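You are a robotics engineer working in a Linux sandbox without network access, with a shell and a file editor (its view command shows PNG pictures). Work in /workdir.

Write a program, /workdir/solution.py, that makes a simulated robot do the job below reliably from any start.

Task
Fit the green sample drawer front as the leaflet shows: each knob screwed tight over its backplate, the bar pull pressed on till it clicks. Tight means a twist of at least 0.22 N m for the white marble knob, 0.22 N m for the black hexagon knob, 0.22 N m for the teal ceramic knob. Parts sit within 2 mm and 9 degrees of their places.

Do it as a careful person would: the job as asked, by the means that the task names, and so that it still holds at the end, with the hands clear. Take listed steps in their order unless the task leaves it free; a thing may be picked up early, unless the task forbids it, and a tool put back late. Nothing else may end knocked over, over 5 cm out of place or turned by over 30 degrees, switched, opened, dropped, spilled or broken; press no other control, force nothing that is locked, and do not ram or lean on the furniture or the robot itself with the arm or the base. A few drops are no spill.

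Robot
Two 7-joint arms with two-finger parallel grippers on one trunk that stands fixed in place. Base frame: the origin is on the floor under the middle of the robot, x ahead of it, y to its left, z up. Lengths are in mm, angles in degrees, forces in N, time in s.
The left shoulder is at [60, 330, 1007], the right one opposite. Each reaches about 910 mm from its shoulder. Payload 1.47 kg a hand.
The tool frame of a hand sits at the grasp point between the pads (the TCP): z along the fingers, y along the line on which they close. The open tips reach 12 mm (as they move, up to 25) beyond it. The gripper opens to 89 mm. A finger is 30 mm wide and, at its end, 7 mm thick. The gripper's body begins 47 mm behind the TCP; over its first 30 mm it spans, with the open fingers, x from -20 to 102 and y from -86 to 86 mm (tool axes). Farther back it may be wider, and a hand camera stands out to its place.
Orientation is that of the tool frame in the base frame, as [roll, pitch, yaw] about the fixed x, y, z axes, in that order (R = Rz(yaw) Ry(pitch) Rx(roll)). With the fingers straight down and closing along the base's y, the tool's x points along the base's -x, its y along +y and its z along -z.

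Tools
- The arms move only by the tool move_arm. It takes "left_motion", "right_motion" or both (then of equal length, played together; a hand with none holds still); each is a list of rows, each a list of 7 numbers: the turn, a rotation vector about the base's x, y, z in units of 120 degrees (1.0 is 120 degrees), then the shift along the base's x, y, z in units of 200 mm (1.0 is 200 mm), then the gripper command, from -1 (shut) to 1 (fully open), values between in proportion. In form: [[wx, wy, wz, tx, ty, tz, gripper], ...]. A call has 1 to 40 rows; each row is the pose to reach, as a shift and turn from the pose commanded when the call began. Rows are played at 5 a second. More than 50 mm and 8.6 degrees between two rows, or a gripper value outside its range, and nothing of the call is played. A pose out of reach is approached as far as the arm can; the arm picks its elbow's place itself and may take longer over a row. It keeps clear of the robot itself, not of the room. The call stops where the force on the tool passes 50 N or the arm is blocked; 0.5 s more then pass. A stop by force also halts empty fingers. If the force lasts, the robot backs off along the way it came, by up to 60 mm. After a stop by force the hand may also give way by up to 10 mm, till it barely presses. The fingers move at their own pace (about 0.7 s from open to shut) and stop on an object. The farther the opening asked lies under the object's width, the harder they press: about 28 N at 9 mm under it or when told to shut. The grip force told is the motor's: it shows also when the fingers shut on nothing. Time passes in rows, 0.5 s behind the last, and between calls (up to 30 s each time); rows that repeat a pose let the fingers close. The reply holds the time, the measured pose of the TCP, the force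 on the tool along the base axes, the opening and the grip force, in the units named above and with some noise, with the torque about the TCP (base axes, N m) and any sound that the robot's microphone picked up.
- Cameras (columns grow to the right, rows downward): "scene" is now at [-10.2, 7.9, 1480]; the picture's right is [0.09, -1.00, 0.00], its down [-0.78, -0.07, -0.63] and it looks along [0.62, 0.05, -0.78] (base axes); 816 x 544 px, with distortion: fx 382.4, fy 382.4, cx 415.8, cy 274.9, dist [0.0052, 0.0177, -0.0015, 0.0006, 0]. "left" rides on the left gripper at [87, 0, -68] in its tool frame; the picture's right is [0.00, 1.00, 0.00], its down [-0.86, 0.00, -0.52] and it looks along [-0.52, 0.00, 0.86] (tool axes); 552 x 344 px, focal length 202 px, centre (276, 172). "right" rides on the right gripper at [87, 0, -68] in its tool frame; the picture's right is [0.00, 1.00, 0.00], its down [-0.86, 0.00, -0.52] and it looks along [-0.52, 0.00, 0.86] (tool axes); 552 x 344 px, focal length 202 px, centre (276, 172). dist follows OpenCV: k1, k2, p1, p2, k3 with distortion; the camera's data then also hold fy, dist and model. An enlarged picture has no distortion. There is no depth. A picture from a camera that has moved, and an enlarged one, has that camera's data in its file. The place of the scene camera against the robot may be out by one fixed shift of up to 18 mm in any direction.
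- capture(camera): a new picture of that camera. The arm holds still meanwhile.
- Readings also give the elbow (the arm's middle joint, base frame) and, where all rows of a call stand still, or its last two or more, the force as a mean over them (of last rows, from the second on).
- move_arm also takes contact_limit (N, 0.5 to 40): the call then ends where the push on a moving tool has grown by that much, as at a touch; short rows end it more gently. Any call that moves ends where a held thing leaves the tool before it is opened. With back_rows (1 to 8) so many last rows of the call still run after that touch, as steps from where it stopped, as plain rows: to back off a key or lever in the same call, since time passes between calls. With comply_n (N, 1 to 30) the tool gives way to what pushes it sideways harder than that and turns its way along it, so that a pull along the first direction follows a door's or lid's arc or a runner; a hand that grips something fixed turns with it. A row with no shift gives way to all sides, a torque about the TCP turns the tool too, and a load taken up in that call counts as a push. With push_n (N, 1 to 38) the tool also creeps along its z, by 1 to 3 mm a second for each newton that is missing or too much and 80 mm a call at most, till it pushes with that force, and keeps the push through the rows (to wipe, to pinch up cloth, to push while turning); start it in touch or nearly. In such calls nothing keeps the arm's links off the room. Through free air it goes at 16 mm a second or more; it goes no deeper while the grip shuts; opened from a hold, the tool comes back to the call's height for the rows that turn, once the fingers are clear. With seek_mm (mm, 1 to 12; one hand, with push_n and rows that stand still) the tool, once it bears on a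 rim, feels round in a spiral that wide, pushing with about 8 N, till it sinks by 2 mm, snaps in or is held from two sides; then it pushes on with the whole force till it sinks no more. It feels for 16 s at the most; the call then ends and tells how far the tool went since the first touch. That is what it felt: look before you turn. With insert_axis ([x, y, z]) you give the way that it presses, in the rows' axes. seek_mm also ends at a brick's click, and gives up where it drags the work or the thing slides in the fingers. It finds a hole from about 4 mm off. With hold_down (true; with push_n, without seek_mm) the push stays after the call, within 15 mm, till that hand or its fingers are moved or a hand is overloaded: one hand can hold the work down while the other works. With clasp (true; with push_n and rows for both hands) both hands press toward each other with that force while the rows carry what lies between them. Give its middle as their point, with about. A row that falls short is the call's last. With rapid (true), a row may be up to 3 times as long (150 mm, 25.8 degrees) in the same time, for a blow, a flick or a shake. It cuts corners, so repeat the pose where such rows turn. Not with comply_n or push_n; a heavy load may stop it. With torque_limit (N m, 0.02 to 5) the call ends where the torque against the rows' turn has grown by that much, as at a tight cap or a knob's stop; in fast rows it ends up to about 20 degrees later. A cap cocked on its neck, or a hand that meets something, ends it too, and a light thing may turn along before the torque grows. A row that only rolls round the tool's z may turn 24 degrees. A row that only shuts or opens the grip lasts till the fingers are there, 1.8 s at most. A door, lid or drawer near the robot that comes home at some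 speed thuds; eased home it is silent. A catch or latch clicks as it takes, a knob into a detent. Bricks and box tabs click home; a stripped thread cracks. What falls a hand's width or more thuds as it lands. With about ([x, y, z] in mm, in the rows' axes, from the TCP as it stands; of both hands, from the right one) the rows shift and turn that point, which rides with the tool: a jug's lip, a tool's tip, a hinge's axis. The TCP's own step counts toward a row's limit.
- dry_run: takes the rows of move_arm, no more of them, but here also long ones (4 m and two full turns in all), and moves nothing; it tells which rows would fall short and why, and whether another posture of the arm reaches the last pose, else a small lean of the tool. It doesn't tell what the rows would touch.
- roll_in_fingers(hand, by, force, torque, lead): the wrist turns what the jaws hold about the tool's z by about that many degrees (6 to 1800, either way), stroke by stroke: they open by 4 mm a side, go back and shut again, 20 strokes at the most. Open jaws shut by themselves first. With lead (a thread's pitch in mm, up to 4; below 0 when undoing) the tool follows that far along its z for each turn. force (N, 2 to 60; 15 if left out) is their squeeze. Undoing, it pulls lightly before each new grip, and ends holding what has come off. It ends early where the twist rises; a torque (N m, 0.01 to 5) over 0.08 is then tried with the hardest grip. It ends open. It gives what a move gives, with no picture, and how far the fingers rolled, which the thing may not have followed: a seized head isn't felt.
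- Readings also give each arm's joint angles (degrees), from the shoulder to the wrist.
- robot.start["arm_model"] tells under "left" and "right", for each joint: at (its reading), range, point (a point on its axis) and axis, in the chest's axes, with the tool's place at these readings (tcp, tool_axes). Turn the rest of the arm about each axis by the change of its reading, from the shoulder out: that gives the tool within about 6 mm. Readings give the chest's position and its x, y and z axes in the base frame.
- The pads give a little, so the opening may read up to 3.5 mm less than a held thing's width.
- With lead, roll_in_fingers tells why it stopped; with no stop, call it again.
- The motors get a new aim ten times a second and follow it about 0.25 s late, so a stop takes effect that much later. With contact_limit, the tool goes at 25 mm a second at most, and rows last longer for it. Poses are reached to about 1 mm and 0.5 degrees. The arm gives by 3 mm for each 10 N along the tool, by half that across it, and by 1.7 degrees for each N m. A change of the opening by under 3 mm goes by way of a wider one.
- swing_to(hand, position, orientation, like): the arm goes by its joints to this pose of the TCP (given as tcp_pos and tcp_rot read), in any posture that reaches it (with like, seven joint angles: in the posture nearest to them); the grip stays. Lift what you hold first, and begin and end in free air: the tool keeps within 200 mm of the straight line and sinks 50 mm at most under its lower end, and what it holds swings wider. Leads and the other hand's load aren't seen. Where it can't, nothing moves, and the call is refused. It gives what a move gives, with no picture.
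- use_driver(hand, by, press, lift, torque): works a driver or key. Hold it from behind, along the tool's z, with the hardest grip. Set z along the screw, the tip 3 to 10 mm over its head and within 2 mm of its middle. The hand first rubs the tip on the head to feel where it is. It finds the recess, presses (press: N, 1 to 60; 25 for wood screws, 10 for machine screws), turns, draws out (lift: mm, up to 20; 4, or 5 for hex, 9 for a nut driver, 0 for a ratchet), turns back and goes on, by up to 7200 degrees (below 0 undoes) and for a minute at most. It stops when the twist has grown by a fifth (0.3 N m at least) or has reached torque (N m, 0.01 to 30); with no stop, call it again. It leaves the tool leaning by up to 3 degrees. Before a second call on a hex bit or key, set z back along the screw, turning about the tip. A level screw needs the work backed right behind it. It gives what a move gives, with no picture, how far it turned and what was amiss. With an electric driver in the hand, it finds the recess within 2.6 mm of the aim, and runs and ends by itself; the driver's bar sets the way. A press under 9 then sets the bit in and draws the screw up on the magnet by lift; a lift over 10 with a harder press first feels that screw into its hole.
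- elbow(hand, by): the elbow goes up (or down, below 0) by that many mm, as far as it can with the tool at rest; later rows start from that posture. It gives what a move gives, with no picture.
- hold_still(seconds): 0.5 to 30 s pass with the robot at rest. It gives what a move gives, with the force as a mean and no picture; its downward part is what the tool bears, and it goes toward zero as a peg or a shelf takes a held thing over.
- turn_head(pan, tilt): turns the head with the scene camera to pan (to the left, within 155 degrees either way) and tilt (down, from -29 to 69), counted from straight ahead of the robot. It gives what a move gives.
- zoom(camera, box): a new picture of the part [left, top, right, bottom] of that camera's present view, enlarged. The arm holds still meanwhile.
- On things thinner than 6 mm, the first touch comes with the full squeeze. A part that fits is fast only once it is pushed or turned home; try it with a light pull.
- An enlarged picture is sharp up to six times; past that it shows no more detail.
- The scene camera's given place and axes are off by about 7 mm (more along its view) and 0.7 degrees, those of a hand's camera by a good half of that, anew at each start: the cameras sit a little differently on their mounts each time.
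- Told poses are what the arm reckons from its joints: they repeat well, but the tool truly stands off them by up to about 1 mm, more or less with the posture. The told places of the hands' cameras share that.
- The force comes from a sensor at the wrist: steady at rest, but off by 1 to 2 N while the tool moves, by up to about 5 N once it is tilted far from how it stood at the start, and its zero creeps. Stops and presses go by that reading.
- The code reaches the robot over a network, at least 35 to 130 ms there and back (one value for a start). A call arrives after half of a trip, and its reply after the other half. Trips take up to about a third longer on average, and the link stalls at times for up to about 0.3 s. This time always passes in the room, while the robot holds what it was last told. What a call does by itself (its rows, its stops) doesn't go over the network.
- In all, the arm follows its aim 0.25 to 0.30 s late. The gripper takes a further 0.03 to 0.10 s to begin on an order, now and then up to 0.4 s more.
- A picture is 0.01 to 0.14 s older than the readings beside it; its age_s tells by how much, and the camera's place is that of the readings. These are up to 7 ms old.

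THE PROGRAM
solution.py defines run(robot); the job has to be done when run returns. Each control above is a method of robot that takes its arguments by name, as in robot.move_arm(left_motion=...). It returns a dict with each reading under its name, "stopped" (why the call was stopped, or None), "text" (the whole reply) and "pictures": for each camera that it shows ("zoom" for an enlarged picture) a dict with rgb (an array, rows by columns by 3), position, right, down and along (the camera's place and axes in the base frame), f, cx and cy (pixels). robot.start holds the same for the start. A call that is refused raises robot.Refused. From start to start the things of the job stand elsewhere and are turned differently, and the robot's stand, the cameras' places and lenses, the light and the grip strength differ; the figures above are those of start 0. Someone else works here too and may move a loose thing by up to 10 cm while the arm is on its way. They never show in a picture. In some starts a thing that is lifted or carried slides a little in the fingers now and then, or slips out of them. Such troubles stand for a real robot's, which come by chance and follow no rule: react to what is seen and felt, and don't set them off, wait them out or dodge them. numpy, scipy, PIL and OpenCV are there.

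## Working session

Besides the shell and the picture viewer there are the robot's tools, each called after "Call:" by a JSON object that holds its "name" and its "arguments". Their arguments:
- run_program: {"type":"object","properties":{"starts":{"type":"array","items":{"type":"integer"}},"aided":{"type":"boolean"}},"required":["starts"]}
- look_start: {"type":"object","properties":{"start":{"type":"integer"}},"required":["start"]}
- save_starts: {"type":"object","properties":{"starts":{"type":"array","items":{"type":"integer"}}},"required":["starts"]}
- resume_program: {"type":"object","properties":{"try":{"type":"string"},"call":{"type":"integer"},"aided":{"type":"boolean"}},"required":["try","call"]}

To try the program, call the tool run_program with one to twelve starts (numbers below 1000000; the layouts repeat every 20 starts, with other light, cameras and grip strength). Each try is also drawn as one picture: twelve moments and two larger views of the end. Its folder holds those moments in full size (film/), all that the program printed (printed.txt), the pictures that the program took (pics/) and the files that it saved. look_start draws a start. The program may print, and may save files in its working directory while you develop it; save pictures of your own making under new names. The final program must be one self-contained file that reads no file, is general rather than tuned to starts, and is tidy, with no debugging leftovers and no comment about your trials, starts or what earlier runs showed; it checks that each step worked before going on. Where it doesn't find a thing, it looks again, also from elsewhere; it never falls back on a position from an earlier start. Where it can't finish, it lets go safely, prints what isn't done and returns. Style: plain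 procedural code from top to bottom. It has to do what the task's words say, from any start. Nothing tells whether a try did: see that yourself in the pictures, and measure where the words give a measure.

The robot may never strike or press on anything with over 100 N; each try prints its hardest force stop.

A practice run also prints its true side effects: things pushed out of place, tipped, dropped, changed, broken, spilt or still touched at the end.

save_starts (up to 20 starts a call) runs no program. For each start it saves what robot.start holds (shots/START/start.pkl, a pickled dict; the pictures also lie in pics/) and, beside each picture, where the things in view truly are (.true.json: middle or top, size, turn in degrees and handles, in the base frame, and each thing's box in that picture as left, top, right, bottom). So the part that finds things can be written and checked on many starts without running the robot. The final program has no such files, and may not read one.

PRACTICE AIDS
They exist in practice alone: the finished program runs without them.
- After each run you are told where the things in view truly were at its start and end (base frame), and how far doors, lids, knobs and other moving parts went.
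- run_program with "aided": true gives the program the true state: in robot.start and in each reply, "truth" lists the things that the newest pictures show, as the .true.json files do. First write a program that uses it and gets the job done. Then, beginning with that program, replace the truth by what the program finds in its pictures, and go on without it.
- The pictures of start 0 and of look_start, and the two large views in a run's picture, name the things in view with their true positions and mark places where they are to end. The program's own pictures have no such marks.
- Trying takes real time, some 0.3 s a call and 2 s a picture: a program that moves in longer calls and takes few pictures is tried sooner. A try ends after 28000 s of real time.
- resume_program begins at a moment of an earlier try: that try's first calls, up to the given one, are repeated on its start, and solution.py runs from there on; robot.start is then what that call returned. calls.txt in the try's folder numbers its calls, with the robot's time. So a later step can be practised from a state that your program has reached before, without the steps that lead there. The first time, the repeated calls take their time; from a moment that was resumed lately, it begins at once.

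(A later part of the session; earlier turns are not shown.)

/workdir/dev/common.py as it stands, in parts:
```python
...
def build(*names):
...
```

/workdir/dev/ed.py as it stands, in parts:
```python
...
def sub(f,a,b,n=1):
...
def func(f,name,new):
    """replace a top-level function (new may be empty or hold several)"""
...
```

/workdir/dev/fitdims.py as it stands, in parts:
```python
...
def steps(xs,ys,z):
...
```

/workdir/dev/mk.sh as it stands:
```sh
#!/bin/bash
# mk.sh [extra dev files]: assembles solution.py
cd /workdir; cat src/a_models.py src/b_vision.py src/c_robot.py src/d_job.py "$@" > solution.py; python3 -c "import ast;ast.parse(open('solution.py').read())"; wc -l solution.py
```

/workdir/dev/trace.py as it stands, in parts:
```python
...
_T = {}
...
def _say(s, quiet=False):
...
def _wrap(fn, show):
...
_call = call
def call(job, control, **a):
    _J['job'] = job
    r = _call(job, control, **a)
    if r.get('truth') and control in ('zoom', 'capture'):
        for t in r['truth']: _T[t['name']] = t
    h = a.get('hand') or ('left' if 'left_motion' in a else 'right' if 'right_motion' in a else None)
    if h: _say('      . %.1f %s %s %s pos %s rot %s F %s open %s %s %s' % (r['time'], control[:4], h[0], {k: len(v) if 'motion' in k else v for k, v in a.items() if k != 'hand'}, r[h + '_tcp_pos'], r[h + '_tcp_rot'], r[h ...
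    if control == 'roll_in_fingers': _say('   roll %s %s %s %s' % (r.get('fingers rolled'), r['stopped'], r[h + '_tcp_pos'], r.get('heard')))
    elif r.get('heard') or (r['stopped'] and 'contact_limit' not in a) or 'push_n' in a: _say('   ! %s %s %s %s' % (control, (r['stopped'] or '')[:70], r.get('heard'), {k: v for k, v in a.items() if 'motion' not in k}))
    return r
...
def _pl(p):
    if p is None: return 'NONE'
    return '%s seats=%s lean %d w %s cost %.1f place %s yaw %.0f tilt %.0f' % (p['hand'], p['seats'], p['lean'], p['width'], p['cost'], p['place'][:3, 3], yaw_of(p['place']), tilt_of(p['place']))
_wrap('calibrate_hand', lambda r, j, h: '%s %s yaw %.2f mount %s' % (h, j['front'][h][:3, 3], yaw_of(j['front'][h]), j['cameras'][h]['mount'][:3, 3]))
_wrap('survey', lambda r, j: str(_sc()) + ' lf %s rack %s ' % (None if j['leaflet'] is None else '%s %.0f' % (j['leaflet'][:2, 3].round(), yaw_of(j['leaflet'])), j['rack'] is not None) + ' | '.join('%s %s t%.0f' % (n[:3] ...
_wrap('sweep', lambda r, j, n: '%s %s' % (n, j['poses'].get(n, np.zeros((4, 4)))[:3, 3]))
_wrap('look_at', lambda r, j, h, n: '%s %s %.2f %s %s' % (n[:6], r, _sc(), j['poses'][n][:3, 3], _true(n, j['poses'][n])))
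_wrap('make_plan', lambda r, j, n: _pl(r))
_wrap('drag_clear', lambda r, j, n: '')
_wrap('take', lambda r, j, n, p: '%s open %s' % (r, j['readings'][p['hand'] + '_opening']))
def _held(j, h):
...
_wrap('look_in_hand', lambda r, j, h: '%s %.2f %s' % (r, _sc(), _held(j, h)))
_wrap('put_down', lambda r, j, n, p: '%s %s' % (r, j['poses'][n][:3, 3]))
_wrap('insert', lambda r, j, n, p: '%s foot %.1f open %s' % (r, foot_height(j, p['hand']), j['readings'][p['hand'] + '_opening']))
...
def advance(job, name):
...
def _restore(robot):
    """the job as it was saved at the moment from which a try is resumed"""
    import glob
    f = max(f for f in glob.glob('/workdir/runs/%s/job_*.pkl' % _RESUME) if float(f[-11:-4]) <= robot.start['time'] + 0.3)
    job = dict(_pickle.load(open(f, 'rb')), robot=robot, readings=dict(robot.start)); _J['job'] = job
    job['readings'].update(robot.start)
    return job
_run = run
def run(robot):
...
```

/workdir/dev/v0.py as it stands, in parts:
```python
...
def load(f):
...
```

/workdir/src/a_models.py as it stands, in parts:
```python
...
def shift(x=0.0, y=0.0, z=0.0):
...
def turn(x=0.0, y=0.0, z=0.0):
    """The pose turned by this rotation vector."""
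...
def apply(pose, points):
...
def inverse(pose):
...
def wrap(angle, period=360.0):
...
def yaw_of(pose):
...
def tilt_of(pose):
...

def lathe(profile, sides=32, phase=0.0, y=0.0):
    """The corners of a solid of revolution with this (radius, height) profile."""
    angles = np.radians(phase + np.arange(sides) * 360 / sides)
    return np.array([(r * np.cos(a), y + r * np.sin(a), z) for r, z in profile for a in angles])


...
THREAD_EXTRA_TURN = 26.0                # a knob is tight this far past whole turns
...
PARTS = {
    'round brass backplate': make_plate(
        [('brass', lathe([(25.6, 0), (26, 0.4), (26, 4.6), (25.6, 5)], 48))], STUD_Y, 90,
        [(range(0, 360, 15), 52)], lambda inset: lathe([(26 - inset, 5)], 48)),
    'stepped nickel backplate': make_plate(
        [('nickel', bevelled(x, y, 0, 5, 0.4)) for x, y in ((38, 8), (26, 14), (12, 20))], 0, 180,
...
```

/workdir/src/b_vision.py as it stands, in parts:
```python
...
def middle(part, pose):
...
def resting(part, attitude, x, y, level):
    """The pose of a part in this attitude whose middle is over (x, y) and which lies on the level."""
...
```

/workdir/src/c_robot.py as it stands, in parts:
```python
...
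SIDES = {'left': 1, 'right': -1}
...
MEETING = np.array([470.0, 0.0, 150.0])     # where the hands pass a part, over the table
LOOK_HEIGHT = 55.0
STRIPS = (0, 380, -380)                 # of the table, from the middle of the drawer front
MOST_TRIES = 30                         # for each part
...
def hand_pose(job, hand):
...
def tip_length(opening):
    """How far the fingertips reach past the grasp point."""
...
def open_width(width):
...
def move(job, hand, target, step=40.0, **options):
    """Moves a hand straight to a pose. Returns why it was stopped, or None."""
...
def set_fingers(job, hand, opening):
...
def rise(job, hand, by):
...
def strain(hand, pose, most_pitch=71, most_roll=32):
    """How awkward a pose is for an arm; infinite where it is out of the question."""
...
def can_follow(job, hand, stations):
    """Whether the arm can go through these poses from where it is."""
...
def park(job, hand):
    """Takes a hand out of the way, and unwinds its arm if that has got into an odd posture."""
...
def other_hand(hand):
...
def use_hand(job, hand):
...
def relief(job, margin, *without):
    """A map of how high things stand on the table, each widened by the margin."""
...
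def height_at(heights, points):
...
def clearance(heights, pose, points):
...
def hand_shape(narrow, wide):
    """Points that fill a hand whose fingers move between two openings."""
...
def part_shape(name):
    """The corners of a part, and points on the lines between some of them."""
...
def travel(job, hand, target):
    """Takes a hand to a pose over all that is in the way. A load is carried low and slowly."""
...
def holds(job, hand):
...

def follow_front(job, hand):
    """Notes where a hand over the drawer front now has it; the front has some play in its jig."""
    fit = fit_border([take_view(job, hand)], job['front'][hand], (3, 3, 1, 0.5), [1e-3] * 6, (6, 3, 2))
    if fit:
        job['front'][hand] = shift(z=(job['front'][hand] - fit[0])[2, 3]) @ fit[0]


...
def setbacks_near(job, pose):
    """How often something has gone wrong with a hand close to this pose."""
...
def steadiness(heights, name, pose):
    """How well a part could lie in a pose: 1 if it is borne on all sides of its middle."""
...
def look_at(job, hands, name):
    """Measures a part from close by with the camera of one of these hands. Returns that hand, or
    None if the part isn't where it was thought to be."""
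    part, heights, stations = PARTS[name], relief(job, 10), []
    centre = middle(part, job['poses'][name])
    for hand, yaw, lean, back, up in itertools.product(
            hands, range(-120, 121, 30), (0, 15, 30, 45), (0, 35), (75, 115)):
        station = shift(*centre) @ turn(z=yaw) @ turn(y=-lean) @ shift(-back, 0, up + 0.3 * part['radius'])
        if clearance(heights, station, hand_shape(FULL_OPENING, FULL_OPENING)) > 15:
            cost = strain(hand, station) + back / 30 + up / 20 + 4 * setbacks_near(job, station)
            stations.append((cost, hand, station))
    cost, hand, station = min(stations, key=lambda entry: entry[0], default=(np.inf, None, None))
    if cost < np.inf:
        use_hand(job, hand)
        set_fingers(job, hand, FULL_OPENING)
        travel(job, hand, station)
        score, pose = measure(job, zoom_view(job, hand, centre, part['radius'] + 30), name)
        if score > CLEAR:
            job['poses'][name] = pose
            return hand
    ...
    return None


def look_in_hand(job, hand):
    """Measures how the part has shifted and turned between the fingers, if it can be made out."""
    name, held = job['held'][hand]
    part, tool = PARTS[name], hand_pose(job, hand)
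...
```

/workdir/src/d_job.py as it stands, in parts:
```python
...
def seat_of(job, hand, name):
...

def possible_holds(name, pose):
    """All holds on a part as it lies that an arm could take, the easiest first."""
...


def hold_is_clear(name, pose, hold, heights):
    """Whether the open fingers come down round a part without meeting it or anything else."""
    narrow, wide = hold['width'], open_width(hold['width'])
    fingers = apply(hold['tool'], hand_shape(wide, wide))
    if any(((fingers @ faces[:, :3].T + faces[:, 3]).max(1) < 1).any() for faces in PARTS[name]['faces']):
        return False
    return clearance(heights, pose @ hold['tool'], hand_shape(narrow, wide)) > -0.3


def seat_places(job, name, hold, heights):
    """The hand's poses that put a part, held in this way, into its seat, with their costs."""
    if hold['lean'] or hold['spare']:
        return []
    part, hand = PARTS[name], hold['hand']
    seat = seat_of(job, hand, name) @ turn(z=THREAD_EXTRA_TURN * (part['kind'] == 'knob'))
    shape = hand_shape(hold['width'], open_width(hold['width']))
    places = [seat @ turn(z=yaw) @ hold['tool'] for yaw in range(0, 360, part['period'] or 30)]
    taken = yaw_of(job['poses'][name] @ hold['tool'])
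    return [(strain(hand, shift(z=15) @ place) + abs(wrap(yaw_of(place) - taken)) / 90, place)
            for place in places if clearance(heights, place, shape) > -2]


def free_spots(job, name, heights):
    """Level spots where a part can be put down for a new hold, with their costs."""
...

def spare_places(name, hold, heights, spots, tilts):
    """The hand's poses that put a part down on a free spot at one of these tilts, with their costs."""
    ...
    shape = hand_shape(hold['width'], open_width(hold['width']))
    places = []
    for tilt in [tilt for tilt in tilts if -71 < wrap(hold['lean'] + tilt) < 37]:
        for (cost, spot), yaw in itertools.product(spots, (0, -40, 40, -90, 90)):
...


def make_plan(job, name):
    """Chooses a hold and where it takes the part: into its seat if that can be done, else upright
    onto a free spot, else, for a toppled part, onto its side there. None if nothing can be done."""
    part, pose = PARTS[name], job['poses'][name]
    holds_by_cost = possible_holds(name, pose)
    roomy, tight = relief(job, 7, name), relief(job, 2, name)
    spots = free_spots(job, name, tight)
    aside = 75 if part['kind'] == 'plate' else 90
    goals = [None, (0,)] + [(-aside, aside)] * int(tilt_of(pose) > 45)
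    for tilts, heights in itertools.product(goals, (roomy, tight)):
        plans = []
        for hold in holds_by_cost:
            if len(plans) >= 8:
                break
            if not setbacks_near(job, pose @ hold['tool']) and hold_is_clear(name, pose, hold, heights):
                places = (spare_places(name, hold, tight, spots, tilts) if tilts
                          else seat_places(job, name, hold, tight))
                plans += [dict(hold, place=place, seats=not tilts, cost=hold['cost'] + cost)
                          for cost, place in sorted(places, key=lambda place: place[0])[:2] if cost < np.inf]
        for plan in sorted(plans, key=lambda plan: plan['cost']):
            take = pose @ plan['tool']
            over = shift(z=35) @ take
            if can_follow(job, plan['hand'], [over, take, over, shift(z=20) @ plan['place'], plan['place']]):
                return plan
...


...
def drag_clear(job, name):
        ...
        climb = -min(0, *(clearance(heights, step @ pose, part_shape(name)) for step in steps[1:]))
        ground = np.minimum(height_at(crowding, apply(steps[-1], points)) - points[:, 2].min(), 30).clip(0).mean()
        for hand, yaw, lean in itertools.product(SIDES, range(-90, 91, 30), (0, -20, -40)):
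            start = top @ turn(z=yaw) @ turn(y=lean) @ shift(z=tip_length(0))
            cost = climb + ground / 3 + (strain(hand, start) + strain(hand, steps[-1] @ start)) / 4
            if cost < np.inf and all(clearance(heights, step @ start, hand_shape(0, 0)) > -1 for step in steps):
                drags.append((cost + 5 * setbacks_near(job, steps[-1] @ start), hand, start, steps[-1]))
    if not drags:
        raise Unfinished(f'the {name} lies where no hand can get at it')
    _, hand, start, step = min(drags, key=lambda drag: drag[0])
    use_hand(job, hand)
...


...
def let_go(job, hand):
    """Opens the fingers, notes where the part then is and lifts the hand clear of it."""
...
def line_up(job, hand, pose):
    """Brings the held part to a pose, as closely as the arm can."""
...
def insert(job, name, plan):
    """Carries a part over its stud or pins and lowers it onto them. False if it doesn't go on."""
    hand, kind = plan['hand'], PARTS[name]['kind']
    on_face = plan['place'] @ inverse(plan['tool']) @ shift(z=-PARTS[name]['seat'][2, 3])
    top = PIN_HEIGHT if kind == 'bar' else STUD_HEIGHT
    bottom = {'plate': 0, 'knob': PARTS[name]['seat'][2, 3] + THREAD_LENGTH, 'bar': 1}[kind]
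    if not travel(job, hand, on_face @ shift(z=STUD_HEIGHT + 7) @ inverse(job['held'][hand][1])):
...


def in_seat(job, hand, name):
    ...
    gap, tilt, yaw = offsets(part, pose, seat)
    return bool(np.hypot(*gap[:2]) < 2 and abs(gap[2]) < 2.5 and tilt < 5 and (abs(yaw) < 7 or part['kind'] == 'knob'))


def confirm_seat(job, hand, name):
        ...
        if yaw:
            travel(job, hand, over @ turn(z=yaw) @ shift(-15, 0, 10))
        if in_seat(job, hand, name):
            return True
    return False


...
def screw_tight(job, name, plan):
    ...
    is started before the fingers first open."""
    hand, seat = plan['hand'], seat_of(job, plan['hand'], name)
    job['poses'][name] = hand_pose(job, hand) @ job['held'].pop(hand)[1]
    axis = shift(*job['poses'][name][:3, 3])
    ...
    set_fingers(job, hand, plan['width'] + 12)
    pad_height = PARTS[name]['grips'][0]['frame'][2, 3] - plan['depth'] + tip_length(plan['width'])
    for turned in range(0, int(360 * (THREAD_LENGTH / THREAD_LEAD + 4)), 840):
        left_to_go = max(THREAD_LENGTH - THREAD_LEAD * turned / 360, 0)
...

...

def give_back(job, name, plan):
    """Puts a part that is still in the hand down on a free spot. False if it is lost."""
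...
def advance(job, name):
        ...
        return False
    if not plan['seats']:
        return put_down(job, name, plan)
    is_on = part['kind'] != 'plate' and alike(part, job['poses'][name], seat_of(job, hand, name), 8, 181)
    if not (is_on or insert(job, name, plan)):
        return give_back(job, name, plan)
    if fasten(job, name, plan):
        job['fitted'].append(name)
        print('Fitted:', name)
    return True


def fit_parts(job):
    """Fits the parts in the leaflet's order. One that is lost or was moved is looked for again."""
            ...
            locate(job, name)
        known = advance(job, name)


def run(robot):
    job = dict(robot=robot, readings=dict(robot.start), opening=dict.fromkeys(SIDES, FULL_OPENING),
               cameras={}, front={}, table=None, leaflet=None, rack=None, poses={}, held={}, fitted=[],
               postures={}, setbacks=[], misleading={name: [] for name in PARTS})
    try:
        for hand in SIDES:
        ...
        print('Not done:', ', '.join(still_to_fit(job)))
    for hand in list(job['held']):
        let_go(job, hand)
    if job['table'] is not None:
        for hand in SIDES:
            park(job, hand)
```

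```bash
cd /workdir; cp -r src /tmp/src_pre16; cat > /tmp/e.py <<'EOF'
import sys; sys.path.insert(0,'/workdir/dev')
from ed import *
func(D,'possible_holds','''
def make_hold(grip, hand, lean=0, share=1, slide=0):
    """A grip taken by one hand, with that hand's pose in the part's frame. The hand may lean, reach
    only a share of the depth and stand off the middle."""
    tool = grip['frame'] @ turn(y=lean) @ shift(slide, 0, tip_length(grip['width']) - share * grip['depth'])
    cost = (lean / 35) ** 2 + 5 * (1 - share) + abs(slide) / 4 + 3 * (grip['width'] > 60)
    return dict(grip, hand=hand, lean=lean, tool=tool, cost=cost + 3 * ('fit' not in grip['uses']),
                shape=hand_shape(grip['width'], open_width(grip['width'])))


def possible_holds(name, pose):
    """All holds on a part as it lies that an arm could take, the easiest first."""
    found = []
    for grip, lean in itertools.product(PARTS[name]['grips'], range(-180, 180, 5)):
        if (pose @ grip['frame'] @ turn(y=lean))[2, 2] > 0.7:
            for hand, share, slide in itertools.product(SIDES, (1, 0.55, 0.2), (0, -6, 6, -12, 12)):
                hold = make_hold(grip, hand, lean, share, slide)
                found.append(dict(hold, cost=hold['cost'] + strain(hand, shift(z=30) @ pose @ hold['tool'])))
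    return sorted((hold for hold in found if hold['cost'] < np.inf), key=lambda hold: hold['cost'])
''')
func(D,'hold_is_clear','''
def hold_is_clear(name, pose, hold, heights):
    """Whether the open fingers come down round a part without meeting it or anything else."""
    if clearance(heights, pose @ hold['tool'], hold['shape']) < -0.3:
        return False
    fingers = apply(hold['tool'], hand_shape(*[open_width(hold['width'])] * 2))
    return all((fingers @ faces[:, :3].T + faces[:, 3]).max(1).min() > 1 for faces in PARTS[name]['faces'])
''')
func(D,'seat_places','''
def seat_places(job, name, hold, heights):
    """The hand's poses that put a part, held in this way, into its seat, with their costs."""
    if hold['lean'] or 'fit' not in hold['uses']:
        return []
    part, hand, places = PARTS[name], hold['hand'], []
    seat = seat_of(job, hand, name) @ turn(z=THREAD_EXTRA_TURN * (part['kind'] == 'knob'))
    for yaw in range(0, 360, part['period'] or 30):
        place = seat @ turn(z=yaw) @ hold['tool']
        if clearance(heights, place, hold['shape']) > -2:
            cost = max(strain(hand, shift(*offset, 15) @ place) for offset in ((0, 0), (seat - place)[:2, 3]))
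            places.append((cost + abs(wrap(yaw_of(place) - yaw_of(job['poses'][name] @ hold['tool']))) / 90, place))
    return places
''')
func(D,'spare_places','''
def spare_places(job, name, hold, heights, spots):
    """The hand's poses that put a part upright on one of the free spots, with their costs."""
    part, places = PARTS[name], []
    for (cost, spot), yaw in itertools.product(spots, (0, -40, 40, -90, 90)):
        pose = shift(*spot[:3, 3]) @ turn(z=yaw - yaw_of(hold['frame']))
        place = pose @ hold['tool']
        cost += strain(hold['hand'], shift(z=30) @ place)
        if cost < np.inf and min(clearance(heights, place, hold['shape']),
                                 clearance(heights, pose, part_shape(name))) > -1:
            places.append((cost + 10 * setbacks_near(job, place), place))
    return places


def second_holds(name, hold):
    """The holds that the other hand can take on a part beside this one."""
    first = cKDTree(apply(hold['tool'], hold['shape']))
    seconds = [make_hold(grip, other_hand(hold['hand']), share=share)
               for grip in PARTS[name]['grips'] for share in (1, 0.55) if 'fit' in grip['uses']]
    return [second for second in seconds if
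            (first.query(apply(second['tool'], second['shape']))[0] > 7 + second['shape'][:, 2].clip(0) / 6).all()]


def strain_in_the_air(hand, pose):
    """As strain, for a hand that is free to point level or a little upward."""
    return strain(hand, pose, 100, 50) / 8


def meeting_places(job, name, hold, heights):
    """The hand's poses in the air in which the other hand can take a part over, with their costs."""
    seconds, hand, places = second_holds(name, hold) if 'pass' in hold['uses'] else [], hold['hand'], []
    for yaw, lean, spin in itertools.product((90, 70, 45), (90, 70, 45), (0, -45, 45)):
        place = shift(*MEETING) @ shift(z=job['table']) @ turn(z=-SIDES[hand] * yaw) @ turn(y=-lean) @ turn(z=spin)
        cost = strain_in_the_air(hand, place) + (90 - yaw) / 20 + 10 * setbacks_near(job, place)
        if clearance(heights, place, hold['shape']) > 10:
            places.append((cost + best_second(seconds, place @ inverse(hold['tool']), heights)[0], place))
    return places


def best_second(seconds, pose, heights):
    """The cost of the easiest of these holds on a part in the air, and that hold."""
    costs = [(second['cost'] + strain_in_the_air(second['hand'], pose @ second['tool']), second) for second in seconds]
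    return cheapest((cost, second) for cost, second in costs
                    if cost < np.inf and clearance(heights, pose @ second['tool'], second['shape']) > 10)
''')
func(D,'make_plan','''
def make_plan(job, name):
    """Chooses a hold and the goal to which it takes the part: its seat if that can be done, else a
    free spot, else, for a toppled part, the other hand. None if nothing can be done."""
    pose, roomy, tight = job['poses'][name], relief(job, 7, name), relief(job, 2, name)
    holds_by_cost = [hold for hold in possible_holds(name, pose) if not setbacks_near(job, pose @ hold['tool'])]
    goals = dict(seat=seat_places, spot=functools.partial(spare_places, spots=free_spots(job, name, tight)))
    if tilt_of(pose) > 45:
        goals['hand'] = meeting_places
    for goal, heights in itertools.product(goals, (roomy, tight)):
        plans = []
        for hold in holds_by_cost:
            if len(plans) < 8 and hold_is_clear(name, pose, hold, heights):
                places = sorted(goals[goal](job, name, hold, tight), key=lambda place: place[0])
                plans += [dict(hold, goal=goal, place=place, cost=hold['cost'] + cost)
                          for cost, place in places[:2] if cost < np.inf]
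        for plan in sorted(plans, key=lambda plan: plan['cost']):
            take = pose @ plan['tool']
            over = shift(z=35) @ take
            if can_follow(job, plan['hand'], [over, take, over, shift(z=20) @ plan['place'], plan['place']]):
                return plan
    return None
''')
sub(A,'''def lathe(''','''def cheapest(entries):
    """The pair of a cost and a choice with the least cost."""
    return min(entries, key=lambda entry: entry[0], default=(np.inf, None))


def lathe(''')
sub(D,'''        ground = np.minimum(height_at(crowding, apply(steps[-1], points)) - points[:, 2].min(), 30).clip(0).mean()
''','''        ground = np.minimum(height_at(crowding, apply(steps[-1], points)) - points[:, 2].min(), 30).clip(0).mean()
        before, after = (abs(apply(inverse(job['front']['scene']) @ step, centre)[:2]) for step in steps[::4])
        if (after > np.maximum(before, WORK_AREA)).any():
            continue
''')
sub(C,'''LOOK_HEIGHT = 55.0
''','''WORK_AREA = np.array([190.0, 400.0])    # half sizes round the drawer front; no part is dragged out of it
LOOK_HEIGHT = 55.0
''')
func(D,'take','''
def close_on(job, name, hold, pose):
    """Moves the open fingers round a part and shuts them. False if they meet something on the way
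    or close on nothing."""
    hand, target = hold['hand'], pose @ hold['tool']
    move(job, hand, target, 4, contact_limit=5)
    if np.linalg.norm((hand_pose(job, hand) - target)[:3, 3]) > 2.5:
        return False
    set_fingers(job, hand, 0)
    if abs(job['readings'][hand + '_opening'] - hold['width'] + 1) > 4:
        set_fingers(job, hand, open_width(hold['width']))
        return False
    held = inverse(hand_pose(job, hand)) @ pose
    job['held'][hand] = name, shift(y=inverse(hold['tool'])[1, 3] - held[1, 3]) @ held
    return True


def take(job, name, plan):
    """Comes down on a part that lies on the table and takes hold of it. False if that fails."""
    hand, pose = plan['hand'], job['poses'][name]
    target, seen_from = pose @ plan['tool'], hand_pose(job, hand)
    above = apply(pose, PARTS[name]['corners'])[:, 2].max() + 6 - apply(target, plan['shape'])[:, 2].min()
    use_hand(job, hand)
    set_fingers(job, hand, open_width(plan['width']))
    if travel(job, hand, shift(z=above) @ target) and close_on(job, name, plan, pose):
        job['misleading'][name] = []
        return True
    rise(job, hand, LOOK_HEIGHT)
    job['setbacks'] += [target, seen_from]
    return False
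''')
func(D,'put_down','''
def set_down(job, hand):
    """Lowers a part where the hand happens to be until it touches, and lets go of it."""
    if holds(job, hand):
        pose = hand_pose(job, hand)
        move(job, hand, shift(z=job['table'] - pose[2, 3]) @ pose, 3, contact_limit=3)
    let_go(job, hand)


def put_down(job, name, hold, place):
    """Carries a part until the hand has this pose, and sets it down gently. False if it is lost on
    the way or the hand doesn't get there."""
    hand, pose = hold['hand'], place @ inverse(hold['tool'])
    if not (holds(job, hand) and travel(job, hand, shift(z=12) @ place)):
        job['setbacks'] += [place] * holds(job, hand)
        set_down(job, hand)
        return False
    look_in_hand(job, hand)
    held = job['held'][hand][1]
    if abs(hold['lean']) < 55:
        place = pose @ inverse(held)
    sunk = apply(pose, part_shape(name))[:, 2].min() - apply(place @ held, part_shape(name))[:, 2].min()
    move(job, hand, shift(z=sunk + 5) @ place, 10)
    move(job, hand, shift(z=sunk - 2.5) @ place, 1.2, contact_limit=3)
    kept = holds(job, hand)
    let_go(job, hand)
    return kept


def put_aside(job, name, hold):
    """Puts a part that is in the hand down on a free spot. False if it doesn't get there."""
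    heights = relief(job, 2, name)
    _, place = cheapest(spare_places(job, name, hold, heights, free_spots(job, name, heights)))
    if place is None:
        set_down(job, hold['hand'])
        return False
    return put_down(job, name, hold, place)


def hand_over(job, name, plan):
    """Passes a toppled part to the other hand, which puts it down upright. If that hand gets no
    hold, the part goes back to where it lay. Returns whether it is known where the part is."""
    giver, taker = plan['hand'], other_hand(plan['hand'])
    if travel(job, giver, plan['place']):
        look_in_hand(job, giver)
        pose = hand_pose(job, giver) @ job['held'][giver][1]
        _, second = best_second(second_holds(name, plan), pose, relief(job, 2, name))
        if second:
            ready = pose @ second['tool'] @ shift(z=70)
            set_fingers(job, taker, open_width(second['width']))
            if travel(job, taker, ready) and close_on(job, name, second, pose):
                del job['held'][giver]
                set_fingers(job, giver, open_width(plan['width']))
                move(job, giver, hand_pose(job, giver) @ shift(z=70), 10)
                park(job, giver)
                return put_aside(job, name, second)
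            move(job, taker, ready, 10)
            park(job, taker)
    job['setbacks'] += [plan['place']] * holds(job, giver)
    return put_down(job, name, plan, job['poses'][name] @ plan['tool'])
''')
sub(D,'''    on_face = plan['place'] @ inverse(plan['tool']) @ shift(z=-PARTS[name]['seat'][2, 3])
''','''    on_face = plan['place'] @ inverse(plan['tool']) @ shift(z=-PARTS[name]['seat'][2, 3])
    on_front = inverse(job['front'][hand]) @ on_face
''')
sub(D,'''        look_in_hand(job, hand)
        line_up(job, hand, on_face @ shift(z=top + 3))
''','''        follow_front(job, hand)
        look_in_hand(job, hand)
        line_up(job, hand, job['front'][hand] @ on_front @ shift(z=top + 3))
''')
sub(D,'''    return bool(np.hypot(*gap[:2]) < 2 and abs(gap[2]) < 2.5 and tilt < 5 and (abs(yaw) < 7 or part['kind'] == 'knob'))
''','''    down = abs(gap[2]) < (2.2 if part['kind'] == 'plate' else 3.5) and tilt < 5
    return bool(down and np.hypot(*gap[:2]) < 3.5 and (abs(yaw) < 7 or part['kind'] == 'knob'))
''')
sub(D,'''@ shift(-15, 0, 10))
        if in_seat''','''@ shift(-15, 0, 10))
        follow_front(job, hand)
        if in_seat''')
sub(D,'''    hand, seat = plan['hand'], seat_of(job, plan['hand'], name)
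    job['poses'][name] = hand_pose''','''    hand = plan['hand']
    job['poses'][name] = hand_pose''')
sub(D,'''    pad_height = PARTS[name]['grips'][0]['frame'][2, 3] - plan['depth'] + tip_length(plan['width'])
''','''    follow_front(job, hand)
    seat = seat_of(job, hand, name)
    pad_height = make_hold(plan, hand)['tool'][2, 3]
''')
func(D,'give_back','')
sub(D,'''    if not plan['seats']:
        return put_down(job, name, plan)
''','''    if plan['goal'] == 'hand':
        return hand_over(job, name, plan)
    if plan['goal'] == 'spot':
        return put_down(job, name, plan, plan['place'])
''')
sub(D,'''        return give_back(job, name, plan)
''','''        return put_aside(job, name, plan)
''')
sub(D,'''        job['fitted'].append(name)
''','''        job['fitted'].append(name)
        job['setbacks'].clear()
''')
sub(D,'''        known = advance(job, name)

''','''        try:
            known = advance(job, name)
        except job['robot'].Refused:
            job['setbacks'] += [hand_pose(job, hand) for hand in SIDES]
            known = False
            free_hands(job)

''')
sub(D,'''def fit_parts(job):''','''def free_hands(job):
    for hand in list(job['held']):
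        set_down(job, hand)
    for hand in SIDES:
        park(job, hand)


def fit_parts(job):''')
sub(D,'''    for hand in list(job['held']):
        let_go(job, hand)
    if job['table'] is not None:
        for hand in SIDES:
            park(job, hand)''','''    if job['table'] is not None:
        free_hands(job)''')
sub(C,'''            stations.append((cost, hand, station))
    cost, hand, station = min(stations, key=lambda entry: entry[0], default=(np.inf, None, None))
    if cost < np.inf:
        use_hand''','''            stations.append((cost, (hand, station)))
    cost, choice = cheapest(stations)
    if cost < np.inf:
        hand, station = choice
        use_hand''')
sub(D,'''                drags.append((cost + 5 * setbacks_near(job, steps[-1] @ start), hand, start, steps[-1]))''','''                drags.append((cost + 5 * setbacks_near(job, steps[-1] @ start), (hand, start, steps[-1])))''')
sub(D,'''    _, hand, start, step = min(drags, key=lambda drag: drag[0])''','''    hand, start, step = cheapest(drags)[1]''')
T='/workdir/dev/trace.py'
sub(T,"'%s seats=%s lean %d w %s cost %.1f place %s yaw %.0f tilt %.0f' % (p['hand'], p['seats'],","'%s goal=%s lean %d w %s cost %.1f place %s yaw %.0f tilt %.0f' % (p['hand'], p['goal'],")
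sub(T,"lambda r, j, n: '%s %s' % (n, j['poses'].get(n, np.zeros((4, 4)))[:3, 3]))","lambda r, j, name: '%s %s' % (name, j['poses'].get(name, np.zeros((4, 4)))[:3, 3]))")
sub(T,"_wrap('put_down', lambda r, j, n, p:","_wrap('hand_over', lambda r, j, n, p: str(r))\n_wrap('set_down', lambda r, j, h: h)\n_wrap('swing_home', lambda r, j, h: h if j['table'] else None)\n_wrap('close_on', lambda r, j, n, h, p: '%s %s w %s open %s miss %s' % (r, h['hand'], h['width'], j['readings'][h['hand'] + '_opening'], (hand_pose(j, h['hand']) - p @ h['tool'])[:3, 3]))\n_wrap('put_down', lambda r, j, n, h, p:")
sub(T,"_wrap('take', lambda r, j, n, p: '%s open %s' % (r, j['readings'][p['hand'] + '_opening']))","""_wrap('take', lambda r, j, n, p: None if r else 'False')
def _board():
    return next((t for n, t in _T.items() if 'drawer front' in n), None)
_follow = follow_front
def follow_front(job, hand):
    a = job['front'][hand]; _follow(job, hand); b = job['front'][hand]; t = _board()
    _say('   follow %s %s %.2f%s err %s' % (hand, (b - a)[:2, 3], yaw_of(b) - yaw_of(a), ' NOFIT' * (a is b), t and '%s %.2f' % (b[:2, 3] - t['centre'][:2], wrap(yaw_of(b) - t['yaw'], 90))))""")
sub(T,"    job['readings'].update(robot.start)\n","    job['readings'].update(robot.start)\n    job.setdefault('postures', {h: np.array(_POST[h]) for h in SIDES})\n")
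sub(T,"_J = {}\n","_J = {}\n_POST = {}\n")
sub(T,"    r = _call(job, control, **a)\n","    try: r = _call(job, control, **a)\n    except job['robot'].Refused as e: _say('   REFUSED %s %s' % (control, e)); raise\n")
EOF
python3 /tmp/e.py && dev/mk.sh dev/trace.py; grep -m3 "swin" runs/015_start4/detail.txt | cut -c1-250; grep -n "swing_to" runs/015_start4/calls.txt | head -3 | cut -c1-200; cat dev/common.py dev/kin.py; python3 -c "
import json,glob
print(open(sorted(glob.glob('shots/0/**/*.true.json',recursive=True))[0]).read()[:1200])"
```

```text
1611 solution.py
      . 3.9 swin l {'like': [-20, -20, 0, 110, 0, 90, -20], 'position': [340.0, 430.0, 1120.0], 'orientation': [180.0, 0.0, 0.0]} pos [340.2, 430.2, 1119.9] rot [-180.0, -0.2, -0.2] F [-0.1, 0.0, -0.1] open 88.8  
      . 7.3 swin r {'like': [-20, -20, 0, 110, 0, 90, 20], 'position': [340.0, -430.0, 1120.0], 'orientation': [180.0, 0.0, 0.0]} pos [339.9, -430.3, 1119.4] rot [-179.9, -0.2, -0.2] F [0.2, -0.1, 0.2] open 88.8  
1:1 3.9 s swing_to
2:2 7.3 s swing_to
import pickle,sys,time,glob,json
def build(*names):
    g={}
    for n in names: exec(compile(open('/workdir/src/'+n+'.py').read(),n,'exec'),g)
    return g
def logs(starts=(3,6,8,11,13,16,17,19)):
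    for s in starts: yield s,pickle.load(open(f'/workdir/runs/007_start{s}/log.pkl','rb'))
def true_pose(g,name,t):
    """upright parts only"""
    off={'round brass backplate':90,'stepped nickel backplate':90,'copper octagon backplate':90,'black hexagon knob':30,'bar pull':90}.get(name,0)
    return g['shift'](t['centre'][0],t['centre'][1],t['foot_top_z'][0])@g['turn'](z=t['yaw']+off)
def tname(n): return 'brass bar pull' if n=='bar pull' else n
import numpy as np, pickle
from scipy.spatial.transform import Rotation as Rot
from scipy.optimize import least_squares
def fk(m,q):
    R=np.eye(3);t=np.zeros(3);pts=[]
    for a,p,q0,qi in zip(m['axis'],m['point'],m['at'],q):
        a=np.array(a);a=a/np.linalg.norm(a);p=np.array(p)
        pts.append(R@p+t)
        Ri=Rot.from_rotvec(a*np.radians(qi-q0)).as_matrix()
        t=t+R@(p-Ri@p);R=R@Ri
    return R@np.array(m['tcp'])+t+[0,0,1007], R@np.array(m['tool_axes']).T, np.array(pts)+[0,0,1007]
def ik(m,p,R,q0):
    def f(q):
        P,Q,_=fk(m,q)
        return np.r_[P-p,Rot.from_matrix(Q@R.T).as_rotvec()*300,(q-q0)*0.002]
    rg=np.array(m['range'])
    r=least_squares(f,q0,bounds=(rg[:,0],rg[:,1]))
    return r.x,np.linalg.norm(r.fun[:6])
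def down(yaw): return Rot.from_euler('xyz',[180,0,yaw],degrees=True).as_matrix()
if __name__=='__main__':
    s=pickle.load(open('/workdir/shots/0/start.pkl','rb'))
    np.set_printoptions(precision=1,suppress=True)
    for h,sg in(('left',1),('right',-1)):
        m=s['arm_model'][h]
        print(h,fk(m,[0,0,0,90,0,90,0]))
        for z in (780,800,850,900):
          for r in (650,700,710,720,730):
            q,e=ik(m,np.array([60+r,330*sg,z]),down(0),np.array([0,30,0,120,0,90,0.]))
            print(z,r,q,round(e,1))
{"time_s": 0.0, "things": [{"name": "round brass backplate", "centre": [660.0, 353.0, 757.0], "size": [52.0, 52.0, 5.0], "yaw": -90.0, "tilt": 0, "foot_top_z": [755.0, 760.0], "box": [309, 207, 330, 223]}, {"name": "stepped nickel backplate", "centre": [661.0, 495.0, 757.0], "size": [40.0, 76.0, 5.0], "yaw": -87.0, "tilt": 0, "foot_top_z": [755.0, 760.0], "box": [367, 203, 385, 224]}, {"name": "copper octagon backplate", "centre": [660.0, 425.0, 757.0], "size": [50.0, 50.0, 5.0], "yaw": -90.0, "tilt": 0, "foot_top_z": [755.0, 760.0], "box": [337, 207, 359, 223]}, {"name": "white marble knob", "centre": [809.0, -223.0, 755.0], "size": [34.0, 34.0, 31.0], "yaw": -97.0, "tilt": 0, "foot_top_z": [740.0, 771.0], "box": [104, 247, 121, 262]}, {"name": "black hexagon knob", "centre": [553.0, -350.0, 756.0], "size": [37.0, 32.0, 32.0], "yaw": 46.0, "tilt": 0, "foot_top_z": [740.0, 772.0], "box": [0, 172, 22, 190]}, {"name": "teal ceramic knob", "centre": [653.0, -184.0, 756.0], "size": [35.0, 35.0, 33.0], "yaw": -51.0, "tilt": 0, "foot_top_z": [740.0, 773.0], "box": [92, 206, 112, 221]}, {"name": "brass bar pull", "centre": [569.0, -242.0, 756.0], "size": [130.0, 16.0, 33.0], "yaw": -100.0
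```

```bash
cd /workdir; cat > /tmp/e.py <<'EOF'
import sys; sys.path.insert(0,'/workdir/dev')
from ed import *
sub(D,'''        if cost < np.inf and min(clearance(heights, place, hold['shape']),
                                 clearance(heights, pose, part_shape(name))) > -1:
''','''        if cost < np.inf and clearance(heights, place, hold['shape']) > -1 and steadiness(heights, name, pose) == 1:
''')
sub(D,'''    part, places = PARTS[name], []
    for (cost, spot), yaw''','''    places = []
    for (cost, spot), yaw''')
EOF
python3 /tmp/e.py; cat > dev/t15.py <<'EOF'
import sys; sys.path.insert(0,'/workdir/dev')
from common import *
import numpy as np
np.set_printoptions(precision=1,suppress=True,linewidth=200)
g=build('a_models','b_vision','c_robot','d_job'); globals().update(g)
g['can_follow']=lambda *a:True
def show(job,name):
    t=time.process_time(); p=make_plan(job,name); t=time.process_time()-t
    if p is None: print(name[:6],'NONE %.1f'%t); return
    s='%s %.1fs %s %s lean %d w %s cost %.1f place yaw %.0f tilt %.0f'%(name[:6],t,p['goal'],p['hand'],p['lean'],p['width'],p['cost'],yaw_of(p['place']),tilt_of(p['place']))
    if p['goal']=='hand':
        pose=p['place']@inverse(p['tool']); c,h=best_second(second_holds(name,p),pose,relief(job,2,name)); T=pose@h['tool']
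        s+=' z %s x %s| taker %.1f w %s z %s x %s'%(p['place'][:3,2],p['place'][:3,0],c,h['width'],T[:3,2],T[:3,0])
        hs=relief(job,2,name); s+=' spots %d'%len(spare_places(job,name,h,hs,free_spots(job,name,hs)))
    print(s)
job=pickle.load(open('/workdir/runs/015_start4/job_00354.4.pkl','rb')); job['setbacks']=[]
show(job,'stepped nickel backplate')
for name,tilts in (('round brass backplate',(180,)),('stepped nickel backplate',(180,)),('copper octagon backplate',(180,)),('white marble knob',(90,180)),('black hexagon knob',(90,180)),('teal ceramic knob',(70,180)),('bar pull',(93,180))):
    for tilt in tilts:
        for yaw in (10,70,130,190,250,310):
            old=job['poses'].get(name)
            job['poses'][name]=resting(PARTS[name],turn(z=yaw)@turn(y=tilt)@turn(z=30*('black' in name)),440,-120,job['table'])
            print(tilt,yaw,end=' '); show(job,name)
            job['poses'][name]=old
            if old is None: del job['poses'][name]
EOF
python3 dev/t15.py
```

```text
Still running in the background as job /tmp/bash_jobs.1000/c287a0b6bbc2 (pid 4700).
```

```bash
cat /tmp/bash_jobs.1000/c287a0b6bbc2/stdout; kill -- -$(cat /tmp/bash_jobs.1000/c287a0b6bbc2/pid)
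```

```text
(no output)
```

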